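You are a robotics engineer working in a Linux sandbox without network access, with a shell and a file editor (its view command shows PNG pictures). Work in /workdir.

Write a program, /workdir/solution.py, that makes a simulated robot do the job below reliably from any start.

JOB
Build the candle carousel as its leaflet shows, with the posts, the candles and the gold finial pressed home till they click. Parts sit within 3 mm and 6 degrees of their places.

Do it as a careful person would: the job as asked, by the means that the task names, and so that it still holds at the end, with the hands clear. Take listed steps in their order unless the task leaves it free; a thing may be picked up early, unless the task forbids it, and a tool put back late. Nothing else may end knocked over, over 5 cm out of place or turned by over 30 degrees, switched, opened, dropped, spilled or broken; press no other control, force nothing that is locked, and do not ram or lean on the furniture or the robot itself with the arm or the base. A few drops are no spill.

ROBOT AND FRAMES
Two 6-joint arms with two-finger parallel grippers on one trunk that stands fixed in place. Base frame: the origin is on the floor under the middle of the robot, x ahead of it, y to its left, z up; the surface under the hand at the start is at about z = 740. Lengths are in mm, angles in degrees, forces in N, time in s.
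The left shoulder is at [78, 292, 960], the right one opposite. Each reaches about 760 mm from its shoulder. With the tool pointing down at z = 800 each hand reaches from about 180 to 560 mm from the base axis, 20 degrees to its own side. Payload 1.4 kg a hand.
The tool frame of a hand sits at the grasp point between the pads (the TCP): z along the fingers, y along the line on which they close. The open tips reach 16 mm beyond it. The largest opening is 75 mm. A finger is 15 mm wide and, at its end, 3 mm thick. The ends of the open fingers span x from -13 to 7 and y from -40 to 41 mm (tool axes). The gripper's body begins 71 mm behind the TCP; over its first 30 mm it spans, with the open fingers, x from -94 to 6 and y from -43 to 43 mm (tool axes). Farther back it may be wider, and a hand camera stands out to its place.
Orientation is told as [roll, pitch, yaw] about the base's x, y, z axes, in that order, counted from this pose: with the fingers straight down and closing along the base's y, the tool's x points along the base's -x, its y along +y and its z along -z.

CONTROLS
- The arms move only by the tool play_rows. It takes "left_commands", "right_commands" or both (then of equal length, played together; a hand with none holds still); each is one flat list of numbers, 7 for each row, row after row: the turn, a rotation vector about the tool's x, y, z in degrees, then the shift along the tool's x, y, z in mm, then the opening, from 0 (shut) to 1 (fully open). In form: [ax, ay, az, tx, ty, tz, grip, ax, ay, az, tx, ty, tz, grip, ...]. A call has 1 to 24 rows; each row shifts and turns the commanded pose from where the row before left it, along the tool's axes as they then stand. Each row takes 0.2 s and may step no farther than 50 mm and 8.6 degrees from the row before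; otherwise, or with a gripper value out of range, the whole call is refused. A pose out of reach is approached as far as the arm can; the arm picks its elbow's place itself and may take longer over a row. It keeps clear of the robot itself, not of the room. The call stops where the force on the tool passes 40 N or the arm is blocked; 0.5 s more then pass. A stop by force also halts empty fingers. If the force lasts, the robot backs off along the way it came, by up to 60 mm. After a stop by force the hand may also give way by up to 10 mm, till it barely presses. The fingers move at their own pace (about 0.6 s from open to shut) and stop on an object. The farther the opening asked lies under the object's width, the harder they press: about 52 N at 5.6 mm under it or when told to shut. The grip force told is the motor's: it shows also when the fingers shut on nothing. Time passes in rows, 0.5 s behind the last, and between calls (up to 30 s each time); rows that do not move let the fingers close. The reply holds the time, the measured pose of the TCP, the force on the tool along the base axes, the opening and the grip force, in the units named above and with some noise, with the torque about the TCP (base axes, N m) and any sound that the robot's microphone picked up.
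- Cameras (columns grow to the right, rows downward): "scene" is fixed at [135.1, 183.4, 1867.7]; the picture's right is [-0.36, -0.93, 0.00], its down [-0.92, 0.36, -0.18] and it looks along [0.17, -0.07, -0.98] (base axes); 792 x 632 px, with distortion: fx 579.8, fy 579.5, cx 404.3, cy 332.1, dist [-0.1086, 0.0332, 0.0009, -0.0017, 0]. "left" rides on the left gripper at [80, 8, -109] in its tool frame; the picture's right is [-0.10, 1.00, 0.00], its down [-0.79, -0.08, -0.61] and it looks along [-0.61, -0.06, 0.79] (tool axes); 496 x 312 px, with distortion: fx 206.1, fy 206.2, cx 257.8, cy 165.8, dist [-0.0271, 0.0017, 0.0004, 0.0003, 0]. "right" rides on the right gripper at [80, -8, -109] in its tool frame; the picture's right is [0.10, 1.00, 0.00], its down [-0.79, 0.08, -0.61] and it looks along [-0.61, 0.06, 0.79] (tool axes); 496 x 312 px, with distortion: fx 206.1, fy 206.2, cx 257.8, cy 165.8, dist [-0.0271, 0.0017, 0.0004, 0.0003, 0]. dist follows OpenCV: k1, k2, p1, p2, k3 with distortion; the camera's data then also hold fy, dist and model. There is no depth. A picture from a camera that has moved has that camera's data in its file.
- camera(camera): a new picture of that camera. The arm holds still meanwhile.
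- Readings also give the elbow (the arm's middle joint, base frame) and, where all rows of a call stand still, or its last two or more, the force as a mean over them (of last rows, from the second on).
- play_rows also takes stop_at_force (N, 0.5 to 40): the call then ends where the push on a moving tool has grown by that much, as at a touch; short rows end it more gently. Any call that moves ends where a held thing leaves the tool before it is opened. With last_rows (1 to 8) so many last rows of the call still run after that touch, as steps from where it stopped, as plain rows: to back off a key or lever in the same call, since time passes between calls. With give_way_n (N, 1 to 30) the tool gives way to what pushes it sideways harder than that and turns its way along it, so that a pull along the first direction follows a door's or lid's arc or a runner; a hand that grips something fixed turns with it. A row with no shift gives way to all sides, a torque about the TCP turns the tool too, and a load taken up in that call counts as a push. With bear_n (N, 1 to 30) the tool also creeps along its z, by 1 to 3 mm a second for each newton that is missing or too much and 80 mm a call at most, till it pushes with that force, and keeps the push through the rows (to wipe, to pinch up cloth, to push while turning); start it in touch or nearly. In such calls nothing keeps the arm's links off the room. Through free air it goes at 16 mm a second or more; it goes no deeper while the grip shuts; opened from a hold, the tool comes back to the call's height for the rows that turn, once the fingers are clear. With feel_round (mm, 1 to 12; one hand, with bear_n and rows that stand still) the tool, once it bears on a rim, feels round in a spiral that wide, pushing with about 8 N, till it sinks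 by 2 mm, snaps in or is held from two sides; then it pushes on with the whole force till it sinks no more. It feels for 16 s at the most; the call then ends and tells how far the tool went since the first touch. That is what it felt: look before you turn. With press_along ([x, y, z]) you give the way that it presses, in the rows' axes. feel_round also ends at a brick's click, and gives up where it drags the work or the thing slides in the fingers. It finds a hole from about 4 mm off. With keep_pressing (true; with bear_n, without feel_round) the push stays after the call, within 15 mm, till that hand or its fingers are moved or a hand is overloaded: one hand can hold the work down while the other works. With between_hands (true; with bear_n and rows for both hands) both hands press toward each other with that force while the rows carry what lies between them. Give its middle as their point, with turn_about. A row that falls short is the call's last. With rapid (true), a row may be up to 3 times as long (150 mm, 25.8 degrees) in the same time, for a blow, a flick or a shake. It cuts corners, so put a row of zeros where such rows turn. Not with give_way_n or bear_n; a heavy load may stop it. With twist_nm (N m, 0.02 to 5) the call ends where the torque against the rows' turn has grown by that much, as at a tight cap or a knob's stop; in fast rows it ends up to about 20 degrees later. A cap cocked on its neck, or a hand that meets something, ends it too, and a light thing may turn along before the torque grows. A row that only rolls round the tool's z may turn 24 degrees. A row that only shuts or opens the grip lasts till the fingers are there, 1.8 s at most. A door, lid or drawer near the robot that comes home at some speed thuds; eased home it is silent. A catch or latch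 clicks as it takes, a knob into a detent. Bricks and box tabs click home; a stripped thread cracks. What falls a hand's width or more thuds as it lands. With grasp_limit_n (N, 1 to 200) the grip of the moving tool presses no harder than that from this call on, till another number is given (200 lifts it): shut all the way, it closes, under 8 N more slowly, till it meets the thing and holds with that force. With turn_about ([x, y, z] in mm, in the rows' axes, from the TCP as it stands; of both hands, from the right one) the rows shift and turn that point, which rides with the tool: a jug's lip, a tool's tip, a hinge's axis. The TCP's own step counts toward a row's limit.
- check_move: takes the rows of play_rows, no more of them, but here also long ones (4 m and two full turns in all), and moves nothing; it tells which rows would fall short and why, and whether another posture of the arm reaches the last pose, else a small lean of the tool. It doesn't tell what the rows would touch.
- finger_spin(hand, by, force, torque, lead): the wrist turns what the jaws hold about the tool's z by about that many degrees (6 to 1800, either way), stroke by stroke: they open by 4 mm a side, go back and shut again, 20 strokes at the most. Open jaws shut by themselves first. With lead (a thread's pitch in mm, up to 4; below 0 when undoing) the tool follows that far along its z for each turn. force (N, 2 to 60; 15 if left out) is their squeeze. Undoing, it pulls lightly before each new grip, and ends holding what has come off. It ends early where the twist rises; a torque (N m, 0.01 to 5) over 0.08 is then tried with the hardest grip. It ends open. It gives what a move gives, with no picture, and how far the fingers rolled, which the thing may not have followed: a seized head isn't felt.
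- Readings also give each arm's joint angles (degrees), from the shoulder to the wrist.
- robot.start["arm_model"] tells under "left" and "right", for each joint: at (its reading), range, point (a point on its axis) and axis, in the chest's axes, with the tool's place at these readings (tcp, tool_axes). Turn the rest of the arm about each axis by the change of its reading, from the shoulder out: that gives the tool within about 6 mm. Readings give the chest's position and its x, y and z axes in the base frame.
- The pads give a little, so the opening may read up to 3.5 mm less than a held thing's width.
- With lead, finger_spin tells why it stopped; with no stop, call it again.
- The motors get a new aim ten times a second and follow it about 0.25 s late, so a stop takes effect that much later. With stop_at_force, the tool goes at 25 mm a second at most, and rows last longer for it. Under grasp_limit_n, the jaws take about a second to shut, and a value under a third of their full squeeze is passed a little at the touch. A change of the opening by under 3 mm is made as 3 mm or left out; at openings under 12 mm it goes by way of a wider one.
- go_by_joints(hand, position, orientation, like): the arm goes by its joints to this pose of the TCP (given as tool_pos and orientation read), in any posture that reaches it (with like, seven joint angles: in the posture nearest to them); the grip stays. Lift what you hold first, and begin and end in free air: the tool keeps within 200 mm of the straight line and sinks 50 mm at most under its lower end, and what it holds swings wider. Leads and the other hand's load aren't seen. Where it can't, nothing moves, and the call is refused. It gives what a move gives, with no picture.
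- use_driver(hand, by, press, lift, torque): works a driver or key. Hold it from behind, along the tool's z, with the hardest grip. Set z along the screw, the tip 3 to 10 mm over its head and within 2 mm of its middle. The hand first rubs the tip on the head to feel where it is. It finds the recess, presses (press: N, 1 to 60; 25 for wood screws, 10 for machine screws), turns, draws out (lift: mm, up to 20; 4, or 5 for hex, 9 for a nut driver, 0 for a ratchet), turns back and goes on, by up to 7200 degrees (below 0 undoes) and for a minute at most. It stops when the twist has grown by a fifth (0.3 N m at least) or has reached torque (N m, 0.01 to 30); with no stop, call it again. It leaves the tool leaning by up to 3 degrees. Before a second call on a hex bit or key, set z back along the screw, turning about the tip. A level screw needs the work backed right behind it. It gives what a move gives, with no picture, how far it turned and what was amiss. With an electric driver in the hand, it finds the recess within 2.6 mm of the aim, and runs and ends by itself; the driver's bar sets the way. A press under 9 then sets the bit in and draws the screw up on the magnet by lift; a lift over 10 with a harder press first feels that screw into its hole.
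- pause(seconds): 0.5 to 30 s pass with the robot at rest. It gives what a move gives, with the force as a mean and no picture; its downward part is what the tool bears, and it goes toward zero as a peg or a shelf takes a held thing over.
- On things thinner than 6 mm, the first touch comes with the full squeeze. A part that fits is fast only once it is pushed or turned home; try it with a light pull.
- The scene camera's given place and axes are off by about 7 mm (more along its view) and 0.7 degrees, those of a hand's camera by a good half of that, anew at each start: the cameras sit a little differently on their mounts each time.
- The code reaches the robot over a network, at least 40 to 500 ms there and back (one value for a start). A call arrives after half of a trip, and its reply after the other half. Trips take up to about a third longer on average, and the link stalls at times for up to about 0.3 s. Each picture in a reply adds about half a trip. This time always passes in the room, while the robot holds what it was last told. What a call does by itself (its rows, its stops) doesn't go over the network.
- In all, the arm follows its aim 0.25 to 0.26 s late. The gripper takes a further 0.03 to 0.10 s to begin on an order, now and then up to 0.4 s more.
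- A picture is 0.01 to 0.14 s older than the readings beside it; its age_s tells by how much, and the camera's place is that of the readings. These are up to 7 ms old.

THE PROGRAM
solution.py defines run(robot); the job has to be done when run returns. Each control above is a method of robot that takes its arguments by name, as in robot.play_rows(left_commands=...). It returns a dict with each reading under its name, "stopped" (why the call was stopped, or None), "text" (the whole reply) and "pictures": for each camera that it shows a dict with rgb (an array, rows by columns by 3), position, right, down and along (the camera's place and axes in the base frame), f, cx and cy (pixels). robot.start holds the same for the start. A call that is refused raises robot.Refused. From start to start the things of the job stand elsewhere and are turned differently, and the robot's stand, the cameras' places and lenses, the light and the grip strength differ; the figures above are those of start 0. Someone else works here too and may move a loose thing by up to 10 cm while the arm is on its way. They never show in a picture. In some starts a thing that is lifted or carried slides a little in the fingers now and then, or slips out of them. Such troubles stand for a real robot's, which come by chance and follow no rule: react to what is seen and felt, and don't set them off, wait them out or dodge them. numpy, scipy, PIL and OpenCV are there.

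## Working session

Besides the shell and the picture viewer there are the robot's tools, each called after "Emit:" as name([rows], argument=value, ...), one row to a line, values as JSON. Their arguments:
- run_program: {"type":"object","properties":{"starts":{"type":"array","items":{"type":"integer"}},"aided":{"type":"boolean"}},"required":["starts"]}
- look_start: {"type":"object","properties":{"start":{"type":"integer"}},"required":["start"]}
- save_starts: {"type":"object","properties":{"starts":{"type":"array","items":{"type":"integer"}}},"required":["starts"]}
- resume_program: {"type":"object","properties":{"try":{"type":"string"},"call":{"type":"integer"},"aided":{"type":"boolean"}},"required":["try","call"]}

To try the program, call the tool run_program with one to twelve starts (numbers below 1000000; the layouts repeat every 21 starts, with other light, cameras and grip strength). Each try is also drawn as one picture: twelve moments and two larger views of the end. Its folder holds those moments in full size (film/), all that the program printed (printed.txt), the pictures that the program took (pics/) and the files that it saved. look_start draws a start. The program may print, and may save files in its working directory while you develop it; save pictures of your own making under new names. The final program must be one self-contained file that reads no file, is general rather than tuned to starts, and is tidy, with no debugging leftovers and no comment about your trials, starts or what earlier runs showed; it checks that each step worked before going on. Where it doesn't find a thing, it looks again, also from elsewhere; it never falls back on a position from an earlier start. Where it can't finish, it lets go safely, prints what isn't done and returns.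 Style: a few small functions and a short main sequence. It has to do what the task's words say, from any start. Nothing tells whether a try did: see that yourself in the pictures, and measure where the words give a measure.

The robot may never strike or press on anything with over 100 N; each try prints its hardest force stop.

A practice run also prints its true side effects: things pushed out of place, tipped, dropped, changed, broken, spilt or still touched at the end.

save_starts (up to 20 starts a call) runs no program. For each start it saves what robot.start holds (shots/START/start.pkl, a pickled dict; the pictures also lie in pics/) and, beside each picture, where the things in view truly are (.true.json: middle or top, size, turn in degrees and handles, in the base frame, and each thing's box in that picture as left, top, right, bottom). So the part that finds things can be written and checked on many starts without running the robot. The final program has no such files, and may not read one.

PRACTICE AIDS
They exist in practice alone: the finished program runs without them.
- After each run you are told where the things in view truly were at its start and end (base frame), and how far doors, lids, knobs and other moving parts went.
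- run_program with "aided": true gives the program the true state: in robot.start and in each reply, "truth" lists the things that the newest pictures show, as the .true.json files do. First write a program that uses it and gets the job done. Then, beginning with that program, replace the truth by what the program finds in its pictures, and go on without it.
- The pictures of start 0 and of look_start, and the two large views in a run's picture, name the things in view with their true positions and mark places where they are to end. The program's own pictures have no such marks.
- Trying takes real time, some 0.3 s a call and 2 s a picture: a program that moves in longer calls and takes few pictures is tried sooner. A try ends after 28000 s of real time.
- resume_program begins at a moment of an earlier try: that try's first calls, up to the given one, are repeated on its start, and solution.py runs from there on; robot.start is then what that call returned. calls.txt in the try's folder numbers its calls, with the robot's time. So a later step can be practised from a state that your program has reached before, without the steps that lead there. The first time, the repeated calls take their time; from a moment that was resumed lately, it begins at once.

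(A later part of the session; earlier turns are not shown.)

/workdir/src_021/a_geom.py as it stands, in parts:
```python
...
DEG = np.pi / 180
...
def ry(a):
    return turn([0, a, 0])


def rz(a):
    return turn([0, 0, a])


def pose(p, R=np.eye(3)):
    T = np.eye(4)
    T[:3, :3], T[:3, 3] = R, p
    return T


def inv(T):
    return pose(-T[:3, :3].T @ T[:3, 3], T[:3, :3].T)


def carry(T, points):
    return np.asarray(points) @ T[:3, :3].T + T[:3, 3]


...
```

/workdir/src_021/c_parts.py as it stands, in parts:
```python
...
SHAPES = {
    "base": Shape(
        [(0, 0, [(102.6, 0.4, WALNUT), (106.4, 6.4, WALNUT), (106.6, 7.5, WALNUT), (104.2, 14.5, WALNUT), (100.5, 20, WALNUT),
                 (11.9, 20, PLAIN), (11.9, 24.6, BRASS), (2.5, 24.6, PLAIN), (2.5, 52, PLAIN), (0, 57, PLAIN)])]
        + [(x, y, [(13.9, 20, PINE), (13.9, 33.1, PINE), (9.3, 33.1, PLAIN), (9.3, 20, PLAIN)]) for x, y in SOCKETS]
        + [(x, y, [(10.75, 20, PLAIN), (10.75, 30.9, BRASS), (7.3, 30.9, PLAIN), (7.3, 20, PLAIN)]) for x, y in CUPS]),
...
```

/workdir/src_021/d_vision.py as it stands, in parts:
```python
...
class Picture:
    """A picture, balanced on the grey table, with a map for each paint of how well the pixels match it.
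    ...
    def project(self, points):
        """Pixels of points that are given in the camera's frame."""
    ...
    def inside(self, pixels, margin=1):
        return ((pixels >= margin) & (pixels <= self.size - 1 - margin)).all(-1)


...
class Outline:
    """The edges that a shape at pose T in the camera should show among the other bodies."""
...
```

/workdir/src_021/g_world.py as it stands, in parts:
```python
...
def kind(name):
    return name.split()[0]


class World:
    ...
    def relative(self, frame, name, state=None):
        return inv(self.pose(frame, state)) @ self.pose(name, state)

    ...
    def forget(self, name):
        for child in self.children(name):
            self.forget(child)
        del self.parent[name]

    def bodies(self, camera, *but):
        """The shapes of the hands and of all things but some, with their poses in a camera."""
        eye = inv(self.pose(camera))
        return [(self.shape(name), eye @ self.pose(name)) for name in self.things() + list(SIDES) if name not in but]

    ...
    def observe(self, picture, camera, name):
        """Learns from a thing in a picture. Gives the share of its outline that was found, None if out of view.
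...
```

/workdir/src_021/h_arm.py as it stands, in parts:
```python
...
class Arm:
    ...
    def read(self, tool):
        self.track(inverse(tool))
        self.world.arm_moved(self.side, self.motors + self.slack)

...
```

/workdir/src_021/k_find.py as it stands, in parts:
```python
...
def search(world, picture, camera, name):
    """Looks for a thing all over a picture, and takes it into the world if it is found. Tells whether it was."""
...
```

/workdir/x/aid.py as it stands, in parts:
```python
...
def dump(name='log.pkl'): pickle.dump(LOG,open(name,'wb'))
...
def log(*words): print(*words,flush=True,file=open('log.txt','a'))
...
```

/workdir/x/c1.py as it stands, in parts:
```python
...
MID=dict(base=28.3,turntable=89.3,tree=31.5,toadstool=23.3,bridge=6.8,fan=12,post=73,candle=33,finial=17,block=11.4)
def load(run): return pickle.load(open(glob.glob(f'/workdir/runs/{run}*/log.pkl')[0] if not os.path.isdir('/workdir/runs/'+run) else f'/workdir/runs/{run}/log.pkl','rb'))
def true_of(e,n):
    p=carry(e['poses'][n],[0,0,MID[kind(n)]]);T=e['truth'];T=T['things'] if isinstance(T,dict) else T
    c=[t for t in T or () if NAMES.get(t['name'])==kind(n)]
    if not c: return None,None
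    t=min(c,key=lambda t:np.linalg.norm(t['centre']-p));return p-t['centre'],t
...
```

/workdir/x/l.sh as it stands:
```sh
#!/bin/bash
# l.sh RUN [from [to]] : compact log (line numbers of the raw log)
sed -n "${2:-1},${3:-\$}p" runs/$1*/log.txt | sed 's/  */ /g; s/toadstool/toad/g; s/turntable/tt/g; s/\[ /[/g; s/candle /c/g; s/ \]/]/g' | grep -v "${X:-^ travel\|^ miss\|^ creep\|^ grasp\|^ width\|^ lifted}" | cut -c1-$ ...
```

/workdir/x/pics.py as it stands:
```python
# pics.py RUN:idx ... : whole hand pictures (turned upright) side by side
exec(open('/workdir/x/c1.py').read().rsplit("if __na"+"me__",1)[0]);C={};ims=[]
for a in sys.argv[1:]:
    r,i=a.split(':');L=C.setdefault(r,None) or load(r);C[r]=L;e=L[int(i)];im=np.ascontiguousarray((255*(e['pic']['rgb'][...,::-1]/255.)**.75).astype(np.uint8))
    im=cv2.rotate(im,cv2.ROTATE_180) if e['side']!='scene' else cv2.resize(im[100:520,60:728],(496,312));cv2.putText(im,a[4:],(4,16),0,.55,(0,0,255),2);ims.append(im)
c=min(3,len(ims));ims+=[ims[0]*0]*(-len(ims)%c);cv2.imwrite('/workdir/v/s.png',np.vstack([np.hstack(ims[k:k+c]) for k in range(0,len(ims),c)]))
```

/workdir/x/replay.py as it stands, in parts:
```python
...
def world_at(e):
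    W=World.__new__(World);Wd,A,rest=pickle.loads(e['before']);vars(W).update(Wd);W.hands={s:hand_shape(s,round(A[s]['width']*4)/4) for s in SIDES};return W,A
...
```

View /workdir/v/s.png

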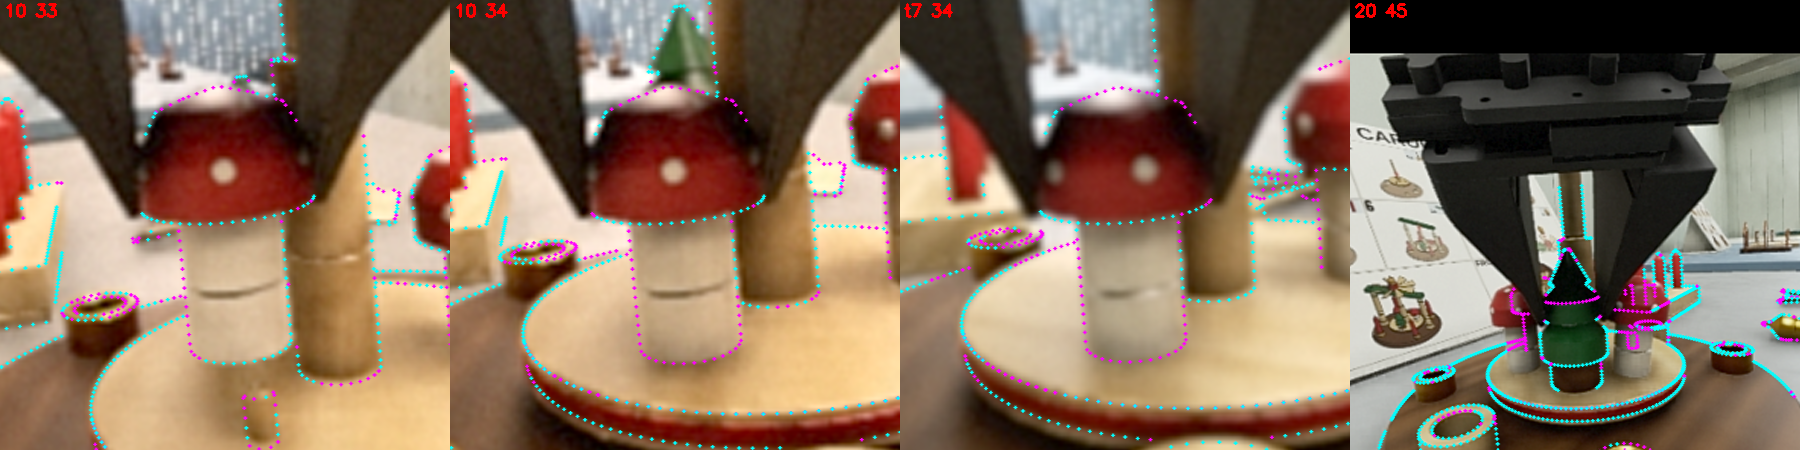

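```bash
cd /workdir && n=$(grep -n 'TROUBLE the post 2 did not click' runs/021_start12/log.txt | head -1 | cut -d: -f1); X='^ travel\|^ miss\|^ creep\|^ grasp\|^ width\|^ lifted\|^ look\|search\|survey\|in hand' W=150 x/l.sh 021_start12 $((n-28)) $((n+75)); echo; grep -h 'press' runs/021_*/log.txt | grep -i 'snap\|click' | awk '{print $2}' | sort -n | uniq -c | tr '\n' ';'
```

```text
post 2 104 right 45 t 370.6
 try post 2 (0, 0) 72
 hover [1.89 0.19 18.33] tilt 0.3 F [4. 6. 0.] t 400.0 
 drop [0.27 -0.68 8.47] tilt 0.2 F [0. -1. 1.] t 402.8 
 sink [1.95 -0.62 8.54] tilt 0.3 F [3. 4. 0.] t 405.0 
 sink [1.56 -0.42 -0.57] tilt 0.2 F [1. 2. 2.] t 407.6 
 sink [1.9 -0.53 -0.07] tilt 0.3 F [0. -1. 0.] t 409.1 
 in [2.32 -0.38 3.83] tilt 0.2 F [-3. -5. -0.] t 410.3 
 press 8 [-0.92 -0.55 -2.78] tilt 0.6 F [-1. -1. 4.] t 413.0 
 press 15 [1.8 -0.66 0.2] tilt 0.1 F [-2. -3. -1.] t 416.2 
TROUBLE the post 2 did not click
 spin of fan -0 0.25 next 0.06
 try post 2 (0, 0) 72
 hover [1.84 -0.48 21.24] tilt 0.6 F [2. 3. 1.] t 427.3 
 drop [-0.71 -0.73 10.] tilt 0.1 F [-3. -5. 0.] t 430.1 
 sink [2.04 -0.69 8.47] tilt 0.6 F [-1. -2. 2.] t 431.7 
 sink [2.43 -0.76 8.01] tilt 0.7 F [1. 1. 6.] t 433.4 
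 sink [7.33 -1.99 7.94] tilt 1.7 F [0. 0. 7.] t 435.5 
 MISS [7.33 -1.99 7.94] tilt 1.7 F [0. 0. 7.] t 435.5 
 try post 2 (0, 0) 73
 hover [2.59 0.73 17.76] tilt 0.7 F [-1. -1. 2.] t 443.6 
 drop [0.32 0.95 12.] tilt 0.3 F [-4. -7. 0.] t 449.7 
 sink [2.95 0.44 10.4] tilt 0.7 F [-3. -4. 1.] t 451.4 
 sink [2.99 -0.05 9.79] tilt 0.7 F [-3. -2. 5.] t 453.6 
 MISS [2.99 -0.05 9.79] tilt 0.7 F [-3. -2. 5.] t 453.6 
 try post 2 (-2.2, 0) 73
 hover [0.37 0.76 21.46] tilt 0.6 F [3. 6. 0.] t 461.7 
 drop [-1.25 -0.15 11.67] tilt 0.3 F [-1. -1. 2.] t 464.4 
 sink [0.72 0.32 8.31] tilt 0.6 F [-2. -2. 2.] t 466.3 
 sink [1.87 -0.42 7.83] tilt 0.9 F [0. 4. 6.] t 467.9 
 sink [2.49 -0.64 7.17] tilt 1.1 F [-0. 1. 10.] t 470.0 
 MISS [2.49 -0.64 7.17] tilt 1.1 F [-0. 1. 10.] t 470.0 
 try post 2 (2.2, 0) 73
 hover [4.01 -0.4 19.28] tilt 0.7 F [0. 0. 2.] t 477.9 
 drop [1.7 -0.45 10.27] tilt 0.1 F [-2. -4. 1.] t 480.7 
 sink [2.37 0.05 5.32] tilt 0.1 F [3. 5. 2.] t 482.3 
 sink [2.35 -0.22 -0.3] tilt 0.2 F [1. 1. 5.] t 484.2 
 in [2.46 -0.99 1.75] tilt 0.3 F [-4. -6. -1.] t 485.4 
 press 8 [-0.37 -1.02 -3.46] tilt 0.9 F [-1. -2. 5.] t 488.0 
 press 15 [-2.48 -0.1 -6.57] tilt 1.2 F [1. 2. 13.] t 489.6 
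 press 22 [1.86 -1.24 -0.12] tilt 0.3 F [-1. -2. -0.] t 492.8 
TROUBLE the post 2 did not click
 spin of fan 2 0.25 next 0.07
post 2 103 left 60 t 522.5

      9 15;     31 22;      5 28;
```

```bash
cd /workdir && n=$(grep -n '^finial' runs/021_start10/log.txt | head -1 | cut -d: -f1); X='^ travel\|^ creep\|^ grasp\|^ width\|^ lifted\|search\|survey\|in hand' W=130 x/l.sh 021_start10 $n $((n+62)); echo; grep -h -B2 'TROUBLE the finial is not' runs/021_start6/log.txt | cut -c1-250 | grep look; grep -B4 'did not arrive' runs/021_start16/log.txt | cut -c1-200
```

```text
finial 70 left -52 t 1016.2
 look 194 finial 0.80 0.6/0.2
 look 195 finial 0.66 0.6/0.1
 find hold 0.92 0.85 [0. 15. -0.]
 look 196 finial 0.93 0.7/0.7
 try finial (0, 0) 51
 look 197 base 0.84 1.3/0.0, tt 1.00 0.1/0.0, bridge 0.81 0.8/0.1, fan 0.71 1.7/1.0, finial 0.94 0.3/0.3
 hover [1.25 0.03 15.11] tilt 1.1 F [3. -4. 1.] t 1044.9 
 look 198 tt 1.00 0.6/0.0, bridge 0.88 0.4/0.0, fan 0.58 0.3/0.1
 miss [-1.65 0.15 0.08 -0.03] z 15.6
 miss [0.37 0.36 0.03 -0.03] z 13.6
 look 199 tt 1.00 0.1/0.0, bridge 0.90 0.2/0.0, fan 0.51 0.2/0.1
 miss [-0.62 0.17 0.06 -0.03] z 14.3
 drop [-0.24 1.56 7.93] tilt 0.6 F [-1. 1. 1.] t 1049.2 
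 sink [4.01 2.04 7.5] tilt 1.7 F [3. -3. 4.] t 1051.2 
 sink [3.77 4.13 6.42] tilt 2.6 F [0. -2. 5.] t 1053.2 
 MISS [3.77 4.13 6.42] tilt 2.6 F [0. -2. 5.] t 1053.2 
 look 200 base 0.81 0.9/0.0, tt 0.90 0.2/0.0, bridge 0.98 0.2/0.0, fan 0.81 0.4/0.1
 try finial (0, 0) 51
 look 201 base 0.89 0.5/0.0, tt 0.99 0.0/0.0, bridge 0.90 0.3/0.0, fan 0.57 0.4/0.0
 hover [0.62 -0.06 13.23] tilt 0.8 F [3. -4. 2.] t 1060.6 
 look 202 base 0.38 0.0/0.0, tt 0.98 0.6/0.0, bridge 0.87 0.4/0.0, fan 0.63 0.3/0.0
 miss [-1.28 0.22 0.07 -0.04] z 13.0
 drop [0.91 1.42 7.57] tilt 0.6 F [-3. 2. 1.] t 1062.8 
 sink [4.59 2.04 7.6] tilt 1.6 F [-0. -1. 1.] t 1064.7 
 sink [4.53 3.3 6.69] tilt 2.7 F [1. -2. 5.] t 1067.0 
 MISS [4.53 3.3 6.69] tilt 2.7 F [1. -2. 5.] t 1067.0 
 look 203 base 0.64 0.4/0.0, tt 0.98 0.3/0.0, bridge 0.96 0.1/0.0, fan 0.76 0.2/0.1, finial 0.79 0.3/0.3
 try finial (-2.2, 0) 51
 look 204 base 0.55 0.5/0.5, tt 0.92 0.3/0.0, bridge 0.78 0.5/0.0, fan 0.74 0.2/0.0
 hover [-1.77 -0.02 12.49] tilt 1.0 F [3. -6. 1.] t 1074.6 
 look 205 tt 0.95 0.4/0.0, bridge 0.88 0.3/0.0, fan 0.47 0.3/0.0
 miss [-1.2 -0.27 0.16 0.03] z 13.0
 drop [-1.69 0.32 7.55] tilt 0.3 F [-3. 3. -0.] t 1076.7 
 sink [1.72 1.12 6.76] tilt 1.4 F [-1. -0. 2.] t 1078.3 
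 sink [4.54 3.91 6.26] tilt 3.1 F [1. -2. 4.] t 1080.5 
 MISS [4.54 3.91 6.26] tilt 3.1 F [1. -2. 4.] t 1080.5 
 look 206 base 0.68 0.9/0.1, tt 0.81 0.7/0.0, bridge 0.94 0.5/0.0, fan 0.65 0.3/0.0, finial 0.69 0.2/0.2
 try finial (2.2, 0) 52
 look 207 base 0.55 0.3/0.3, tt 0.91 0.1/0.0, bridge 0.77 0.4/0.0, fan 0.80 0.2/0.0
 hover [2.61 -0.85 13.94] tilt 0.9 F [3. -4. 0.] t 1087.9 
 look 208 base 0.88 0.7/0.2, tt 0.92 0.2/0.0, bridge 0.89 0.2/0.0, fan 0.70 0.3/0.0
 miss [-1.41 0.86 0.11 -0.01] z 14.1
 miss [1.37 0.71 0.01 -0.] z 12.7
 miss [-0.48 0.86 0.04 -0.01] z 16.2
 look 209 base 0.82 0.3/0.1, tt 0.87 0.2/0.0, bridge 0.89 0.1/0.0, fan 0.45 0.0/0.0
 miss [-1.74 1.06 0.06 -0.01] z 16.4
 miss [-0.5 1.01 0.08 -0.01] z 14.5
 drop [2.73 -0.94 7.42] tilt 0.2 F [-1. 1. 1.] t 1095.7 

finial 101 left 70 t 853.6
   travel left 1 err [-1.29 -1.11  1.12] t 859.8 
   look 146 finial 0.70 1.0/0.5
   travel left 1 err [-0.9  -3.54 67.81] t 860.9 left hand out of reach, approached as far as the arm can: row 1 (row 1: the arm would meet the robot's body; short by 4.0 mm and 0.0 degrees)
TROUBLE the left hand did not arrive
```

```bash
cd /workdir && python3 x/c1.py 021_start10 finial,fan,turntable 196 203 | sed 's/ \+/ /g' | cut -c1-200; grep -n '^finial\|relay\|TROUBLE' runs/021_start10/log.txt | tail -12; grep -h 'stopped' runs/021_*/log.txt | cut -c1-200 | head; ls runs/021_start12; grep -n ' 41[3-6]\.' runs/021_start12/calls.txt | cut -c1-300; python3 x/pics.py 021_start10:197 021_start10:198 021_start10:199
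```

```text
196 fini [-0.6 0.6 -1.3] [578.0, 215.0, 784.0] y74 t84 | fan [-0.9 0.8 0.4] [489.0, 42.0, 923.0] y-142 t1 | turn [-1.1 1.5 0.1] [489.0, 42.0, 855.0] y107 t0
197 fini [ 2.4 0.1 -3.1] [490.0, 41.0, 989.0] y-144 t20 | fan [2.6 0. 0.6] [489.0, 42.0, 923.0] y-142 t1 | turn [ 2.1 -0.4 0.1] [489.0, 42.0, 855.0] y107 t0
198 fini [ 3.2 0.4 -2.1] [491.0, 41.0, 970.0] y-145 t20 | fan [2.8 0. 0.6] [489.0, 42.0, 923.0] y-142 t1 | turn [ 2.1 -0.4 0.1] [489.0, 42.0, 855.0] y107 t0
199 fini [ 3.1 -0.2 -2.5] [490.0, 41.0, 969.0] y-145 t20 | fan [2.8 0.2 0.6] [489.0, 42.0, 923.0] y-142 t1 | turn [ 2.1 -0.3 0.1] [489.0, 42.0, 855.0] y107 t0
200 fini [ 2.9 1.1 -3.7] [495.0, 40.0, 984.0] y-145 t18 | fan [2.3 1.6 0.5] [489.0, 42.0, 923.0] y-142 t2 | turn [2. 0.8 0.1] [489.0, 42.0, 855.0] y107 t0
201 fini [ 2.7 -0.1 -3.3] [490.0, 40.0, 984.0] y-145 t19 | fan [2.7 0.6 0.5] [489.0, 42.0, 923.0] y-142 t2 | turn [ 2.1 -0.1 0.1] [489.0, 42.0, 855.0] y107 t0
202 fini [ 2.4 0.4 -2.9] [490.0, 41.0, 968.0] y-144 t20 | fan [2.8 0.5 0.4] [489.0, 42.0, 923.0] y-142 t2 | turn [ 2.1 -0.2 0.1] [489.0, 42.0, 855.0] y107 t0
203 fini [ 2.6 1.3 -3.1] [495.0, 40.0, 980.0] y-145 t18 | fan [2.3 1.6 0.4] [489.0, 42.0, 923.0] y-143 t1 | turn [1.9 0.7 0. ] [489.0, 42.0, 855.0] y107 t0
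176:TROUBLE the toadstool 2 sits badly in the fingers
208:TROUBLE the toadstool 2 sits badly in the fingers
225:TROUBLE the toadstool 2 sits badly in the fingers
257:TROUBLE the toadstool 2 sits badly in the fingers
274:TROUBLE the toadstool 2 sits badly in the fingers
305:TROUBLE the toadstool 2 sits badly in the fingers
330:TROUBLE the toadstool 2 sits badly in the fingers
715:finial 70 left -52 t 1016.2
801:TROUBLE the finial did not go into its seat
876:TROUBLE the finial did not go into its seat
886:finial 96 right 45 t 1242.2
934:finial regrip left 25
   !! stopped in row 24 (left hand): the held thing left the tool; the commanded pose is now the measured one
   travel left 1 err [ 22.37 229.6   55.28] t 874.2 stopped in row 24 (left hand): the held thing left the tool; the commanded pose is now the measured one
calls.txt
film
film.png
log.pkl
log.txt
pics
printed.txt
solution.py
181:181 413.0 s play_rows
182:182 415.1 s play_rows
183:183 416.2 s go_by_joints
```

View /workdir/v/s.png

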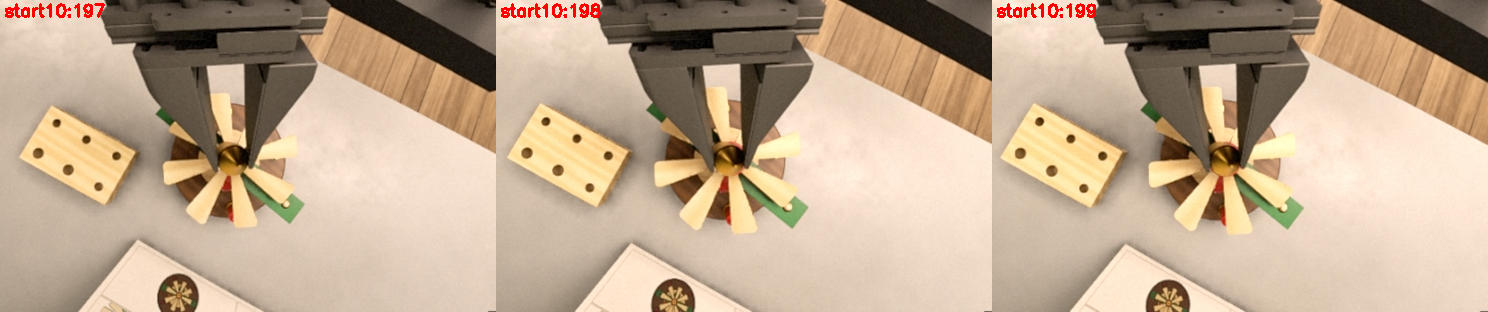

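```bash
cd /workdir && cat > x/c6.py <<'EOF'
# c6.py RUNPREFIX : presses per part
import glob,re,sys
for f in sorted(glob.glob(f'/workdir/runs/{sys.argv[1]}*/log.txt')):
    cur='';row=[]
    for l in open(f):
        m=re.match(r'(post|candle|finial) ?\d? (\d+|regrip) (left|right) (-?\d+)',l)
        if m: cur=f'{m[1][:4]} {m[3][0]}{m[4]}'
        m=re.match(r' +press (\d+) \[(.*?)\].*F \[(.*?)\] t [\d.]+ ?(.*)',l)
        if m: row.append(f"{m[1]}:{float(m[2].split()[2]):.0f}/{float(m[3].split()[2]):.0f}"+('*' if 'snap' in m[4] else ''))
        elif row and not l.startswith('   !!'):
            if len(sys.argv)<3 or cur.startswith(tuple(sys.argv[2:])): print(f.split('/')[-2][9:],cur,*row)
            row=[]
EOF
python3 x/c6.py 021 post fini; python3 x/c6.py 021 cand | head -8
```

```text
10 post r45 8:-3/6 15:-6/14*
10 post r35 8:-1/6 15:-2/11 22:-4/17 28:-6/22*
10 fini l25 8:1/8 15:-1/14 22:-2/18*
12 post r25 8:-1/6 15:-3/11 22:-5/18*
12 post r45 8:-3/4 15:0/-1
12 post r45 8:-3/5 15:-7/13 22:-0/-0
12 post l25 8:0/7 15:-0/11 22:-2/17*
12 fini l25 8:1/7 15:-0/12 22:-2/19*
15 post r45 8:-2/7 15:-7/11*
15 post r25 8:-2/6 15:-3/12 22:-5/17 28:-10/22*
16 post r25 8:-1/5 15:-3/13*
16 post r45 8:-2/6 15:-1/-0
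16 fini l35 8:-0/5 15:-3/11*
4 post r25 8:-0/8 15:-2/13 22:-3/18 28:-5/22*
4 post r35 8:-2/8 15:-4/14 22:-6/19*
6 post r25 8:0/6 15:-1/13 22:-2/20*
6 post r35 8:-0/6 15:-2/13 22:-4/17*
6 fini r25 8:1/9 15:0/12 22:-1/16 28:-3/21*
7 post r60 8:-2/6 15:-4/10 22:-1/0
7 post r25 8:-1/7 15:-2/13 22:-4/19*
7 fini l25 8:0/8 15:-0/11 22:-1/19 28:-6/22*
10 cand r52 8:-3/6 15:-6/12*
10 cand r25 8:-1/6 15:-3/10 22:-5/17*
10 cand r25 8:-2/7 15:-2/10 22:-5/17*
10 cand r33 8:-1/7 15:-2/12 22:-4/17*
12 cand l33 8:-0/6 15:-2/12 22:-4/19*
12 cand l42 8:-1/6 15:-3/13*
12 cand r25 8:-0/7 15:-2/11 22:-4/16*
12 cand r33 8:-2/7 15:-3/10 22:-7/16*
```

```bash
cd /workdir && n=$(grep -n '^finial' runs/021_start6/log.txt | head -1 | cut -d: -f1); X='^ travel\|^ creep\|^ miss\|^ grasp\|^ width\|^ lifted\|in hand\|^ sink\|^ press' W=150 x/l.sh 021_start6 $((n-14)) | head -40;  cat x/c2.py | head -30
```

```text
 survey scene 127 base 0.80, block 0.96, tt 0.61, bridge 0.63, post 1 0.56, post 2 0.88, c1 0.90, c3 0.83, c4 0.93, fan 0.68, toad 2 0.62, tree 0.87
 survey scene 128 base 0.79, block 0.94, tt 0.62, bridge 0.62, post 1 0.56, post 2 0.88, c1 0.90, c3 0.80, c4 0.97, fan 0.68, toad 2 0.71, tree 0.87
 survey left 129 base 0.76, block 0.94, tt 0.37, bridge 0.75, c1 0.91, c4 0.91, toad 2 0.72
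 search finial 0.27 None [270.69 56.91 751.52]
TROUBLE the finial is not where it was
 survey left 130 base 0.84, block 0.92, tt 0.47, post 1 0.87, post 2 0.74, c1 0.63, c4 0.75, toad 2 0.70, tree 0.46
 search finial 0.49 None [277.83 53.73 756.84]
 survey scene 131 base 0.76, block 0.97, tt 0.59, bridge 0.61, post 1 0.53, post 2 0.88, c1 0.90, c3 0.83, c4 0.93, fan 0.68, toad 2 0.67, tree 0.84
 survey scene 132 base 0.76, block 0.97, tt 0.57, bridge 0.63, post 1 0.52, post 2 0.86, c1 0.90, c3 0.83, c4 0.90, fan 0.67, toad 2 0.67, tree 0.94
 survey left 133 base 0.76, block 0.86, tt 0.39, bridge 0.74, c1 0.92, c4 0.87, toad 2 0.65
 search finial 0.60 None [279.95 51.19 750.84]
finial 102 right 84 t 762.1
 look 134 finial 0.59 2.6/0.6
 look 135 finial 0.75 0.9/0.4
 look 136 finial 0.73 0.8/0.7
 try finial (0, 0) 69
 look 137 tt 0.72 2.3/1.3, bridge 0.69 1.8/0.2, fan 0.77 1.7/0.3, finial 0.64 0.1/0.1
 hover [-0.97 1.66 13.77] tilt 0.4 F [-1. -0. 2.] t 804.5 
 look 138 tt 0.85 1.3/0.1, bridge 0.89 0.6/0.0, post 2 0.85 0.3/0.0, fan 0.73 0.3/0.1, finial 0.62 0.1/0.1
 drop [-0.54 1.25 7.68] tilt 0.3 F [0. -1. 2.] t 806.7 
 look 139 tt 0.93 0.4/0.0, bridge 0.60 1.5/0.0, post 1 0.10 0.0/0.0, post 2 0.85 0.7/0.0, fan 0.68 0.8/0.5, finial 0.50 0.0/0.0
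 in [0.72 0.4 2.92] tilt 0.9 F [2. 1. 0.] t 811.9 
 look 140 tt 1.00 0.9/0.0, bridge 0.84 0.3/0.0, post 2 0.87 0.1/0.0, fan 0.67 0.4/0.4, finial 0.71 2.2/2.2
 seated finial [-0.05 0.23 2.19 -0.25 -0.13 -0.] clicked False True
finial regrip right 25
 spin of fan 2 0.65 next 0.09
 look 141 base 0.74 0.4/0.0, tt 0.91 0.2/0.0, bridge 0.65 0.7/0.0, post 1 0.34 0.0/0.0, post 2 0.94 0.2/0.0, fan 0.72 0.5/0.2, toad 2 0.68 0.1/0.0, tr
 look 142 base 0.73 0.8/0.0, tt 0.85 0.3/0.0, bridge 0.69 0.7/0.0, post 1 0.85 0.1/0.0, post 2 0.56 0.1/0.0, fan 0.68 0.2/0.0, toad 2 0.66 0.0/0.0, tr
 look 143 base 0.59 0.2/0.0, tt 0.81 0.0/0.0, bridge 0.69 0.2/0.0, post 2 0.97 0.1/0.0, fan 0.69 0.8/0.6, toad 2 0.84 0.0/0.0, finial 1.00 1.1/1.1
 seated finial [0.2 -0.14 1.11 0.04 -0.32 -0.] clicked True True
BUILT None
 survey left 144 base 0.86, block 0.89, tt 0.49, bridge 0.64, post 1 0.84, post 2 0.71, c1 0.88, c4 0.72, fan 0.59, toad 1 0.50, toad 2 0.88, tree 0.6
 survey scene 145 base 0.75, block 0.96, tt 0.64, bridge 0.65, post 1 0.55, post 2 0.86, c1 0.90, c3 0.83, c4 0.93, fan 0.67, toad 2 0.62, tree 0.91, 
import sys,re,glob,numpy as np
np.set_printoptions(precision=1,suppress=True,linewidth=170)
for f in sorted(glob.glob(f'/workdir/runs/{sys.argv[1]}*/log.txt')):
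    print(f.split('/')[-2]);cur=None;rows=[]
    def flush():
        if cur: 
            I=np.array([r for k,r in rows if k=='in']).reshape(-1,3);print('  %-26s att %2d in %2d'%(cur,sum(k=='drop' for k,r in rows),len(I)),'mean',I.mean(0) if len(I) else '','sd',I.std(0) if len(I)>1 else '',' '.join(r for k,r in rows if k=='x'))
    for l in open(f):
        m=re.match(r'(\w+(?: \d)?) (\d+ (left|right) -?\d+) t ([\d.]+)',l)
        if m: flush();cur=f'{m[1]} {m[2]} t{float(m[4]):.0f}'.replace('toadstool','toad').replace('left','l').replace('right','r');rows=[];continue
        m=re.match(r'\s+(in|drop) \[([^\]]*)\]',l)
        if m: rows.append((m[1],[float(v) for v in m[2].split()]))
        if l.startswith('TROUBLE'): rows.append(('x','T'))
        m=re.match(r'\s+seated .*\[([^\]]*)\]',l)
        if m: rows.append(('x','seated'+str(np.array([float(v) for v in m[1].split()])[:3])))
        m=re.match(r'\s+press (\d+).*snap',l)
        if m: rows.append(('x','snap'+m[1]))
    flush()
```

```bash
cd /workdir && python3 x/show2.py 021_start6 129:base 130:finial 133:finial 134:finial; python3 - <<'EOF'
exec(open('/workdir/x/c1.py').read().rsplit("if __na"+"me__",1)[0])
L=load('021_start6');e=L[129];P=Picture(e['pic'],list(e['tints']));u=P.project(carry(inv(e['cam']),[[283,54,751]]))[0].astype(int);print(u,e['cam'][:3,3],e['cam'][:3,2])
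im=cv2.imread('v/s.png');c=cv2.resize(np.ascontiguousarray(e['pic']['rgb'][u[1]-40:u[1]+40,u[0]-40:u[0]+40,::-1]),(450,450),interpolation=cv2.INTER_CUBIC);im[:,:450]=cv2.rotate(c,cv2.ROTATE_180);cv2.imwrite('v/s.png',im)
EOF
```

```text
[268  98] [208.57 133.85 922.37] [ 0.46 -0.62 -0.64]
```

View /workdir/v/s.png

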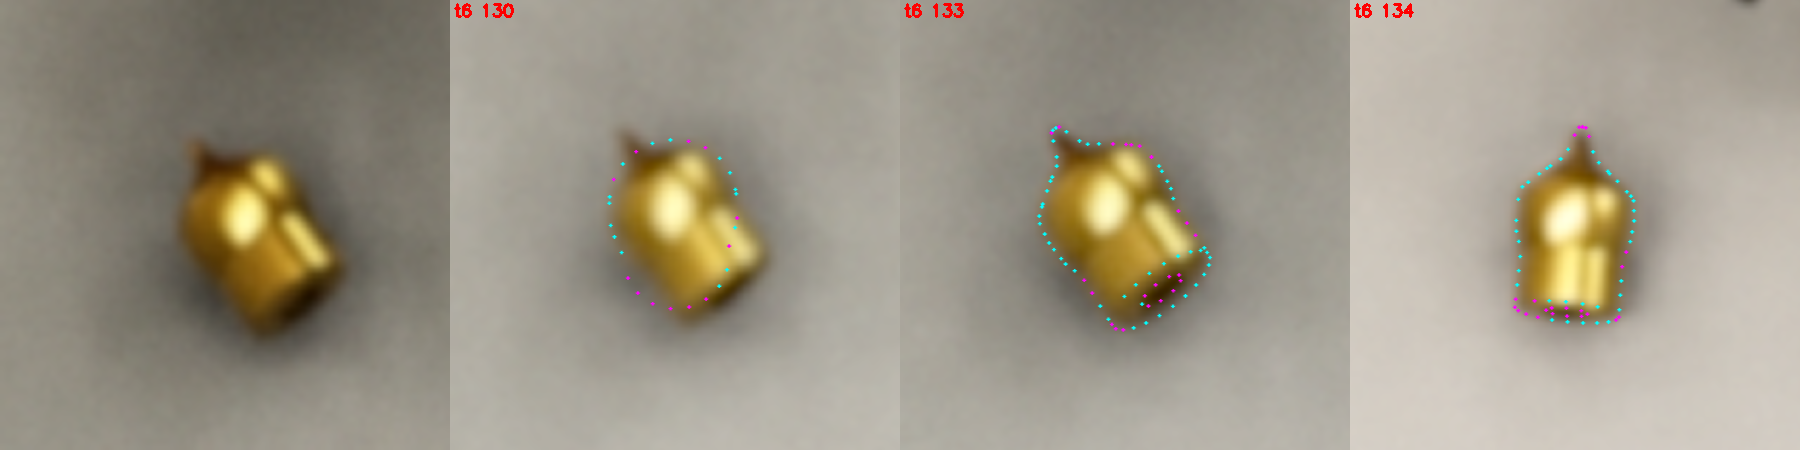

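```bash
cd /workdir && cat > x/t5.py <<'EOF'
# search benchmark on logged hand pictures: t5.py make | t5.py run half [src edits file]
exec(open('/workdir/x/replay.py').read().rsplit("if __na"+"me__",1)[0])
import time
if sys.argv[1]=='make':
    cases=[];rng=np.random.default_rng(1)
    for f in sorted(glob.glob('/workdir/runs/021*/log.pkl')):
        L=pickle.load(open(f,'rb'));cnt={}
        for i,e in enumerate(L[:-1]):
            if e['side']=='scene' or i<4: continue
            P=None
            for n in ('finial','toadstool 1','tree','turntable','fan','bridge'):
                if e['parents'].get(n,0) is not None or L[i+1]['parents'].get(n,0) is not None: continue
                d,t=true_of(e,n)
                if t is None or np.linalg.norm(d)>15: continue
                P=P or Picture(e['pic'],list(e['tints']));x=carry(inv(e['cam'])@e['poses'][n],SHAPES[kind(n)].extent);D=np.linalg.norm(x.mean(0))
                if D>400 or not P.inside(P.project(x),3).all(): continue
                W,_=world_at(L[i+1]);O,_=world_at(e)
                if n not in O.parent: continue
                o=Outline(P,SHAPES[kind(n)],O.relative(e['side']+' camera',n),O.bodies(e['side']+' camera',n));o2=Outline(P,SHAPES[kind(n)],O.relative(e['side']+' camera',n))
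                if len(o.points)<.7*len(o2.points): continue
                cnt[n]=cnt.get(n,0)+1
                if cnt[n]<=(9 if n=='finial' else 2) or e['tag']=='survey' and n=='finial' and D<260: cases.append((f.split('/')[-2][9:],i,n,D,t,e))
    pickle.dump(cases,open('/tmp/cases.pkl','wb'));print(len(cases))
else:
    cases=pickle.load(open('/tmp/cases.pkl','rb'))[int(sys.argv[2])::2];res={};SC=[]
    def log(*a): SC.append(float(a[2]))
    t0=time.time()
    for run,i,n,D,t,e in cases:
        if len(sys.argv)>3 and kind(n) not in sys.argv[3:]: continue
        W,_=world_at(e);W.handled=set();P=Picture(e['pic'],list(e['tints']));cam=e['side']+' camera'
        for m in ('base','block'):
            if m in W.parent: W.observe(P,cam,m)
        W.forget(n);ok=search(W,P,cam,n);r='miss'
        if ok:
            T=W.pose(n);ax=(rz(t['yaw']*DEG)@ry(-t['tilt']*DEG))[:,2];a=np.degrees(np.arccos(min(1,ax@T[:3,2])));d=np.linalg.norm(carry(T,[0,0,MID[kind(n)]])-t['centre'])
            r='ok' if d<20 and (a<15 or n!='finial' and abs(np.degrees(np.arccos(T[2,2]))-t['tilt'])<15) else f'wrong{a:.0f}'
        res.setdefault(kind(n),[]).append((r,SC[-1],f'{run}:{i}',D))
    for k,v in res.items(): print(k,len(v),'ok',sum(x[0]=='ok' for x in v),'score',np.percentile([x[1] for x in v if x[0]=='ok'],[0,20,50]),*['%s %.2f %s d%.0f;'%x for x in v if x[0]!='ok'])
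    print('%.0fs'%(time.time()-t0))
EOF
python3 x/t5.py make; python3 x/t5.py run 0 & python3 x/t5.py run 1; wait
```

```text
105
finial 29 ok 22 score [0.39 0.63 0.69] miss 0.15 16:105 d284; wrong60 0.52 20:31 d357; miss 0.36 4:14 d313; miss 0.27 4:16 d241; wrong15 0.38 6:84 d368; wrong17 0.44 6:90 d313; wrong84 0.49 7:15 d369;
toadstool 6 ok 3 score [0.75 0.78 0.82] wrong77 0.56 10:13 d221; wrong76 0.85 20:9 d344; miss 0.12 6:19 d370;
tree 8 ok 6 score [0.6  0.6  0.69] wrong95 0.47 10:21 d229; miss 0.33 15:24 d290;
bridge 6 ok 1 score [0.93 0.93 0.93] miss 0.28 10:27 d378; miss 0.04 16:6 d392; miss 0.21 4:80 d304; miss 0.24 6:107 d229; miss 0.03 7:46 d328;
fan 3 ok 3 score [0.48 0.54 0.63]
40s
finial 34 ok 27 score [0.41 0.52 0.68] wrong17 0.72 10:29 d364; wrong21 0.73 10:58 d316; miss 0.17 16:108 d310; wrong51 0.58 20:30 d361; wrong58 0.62 20:32 d353; wrong16 0.43 6:107 d367; wrong84 0.39 7:14 d381;
fan 3 ok 1 score [0.46 0.46 0.46] miss 0.32 10:10 d379; miss 0.27 10:16 d366;
bridge 4 ok 2 score [0.63 0.69 0.78] miss 0.27 10:24 d342; miss 0.24 4:79 d312;
toadstool 6 ok 2 score [0.78 0.79 0.81] wrong75 0.77 15:11 d324; wrong74 0.83 20:10 d267; wrong77 0.71 4:14 d226; miss 0.26 6:20 d376;
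tree 5 ok 4 score [0.63 0.66 0.72] wrong96 0.42 20:27 d285;
turntable 1 ok 1 score [0.49 0.49 0.49]
44s
```

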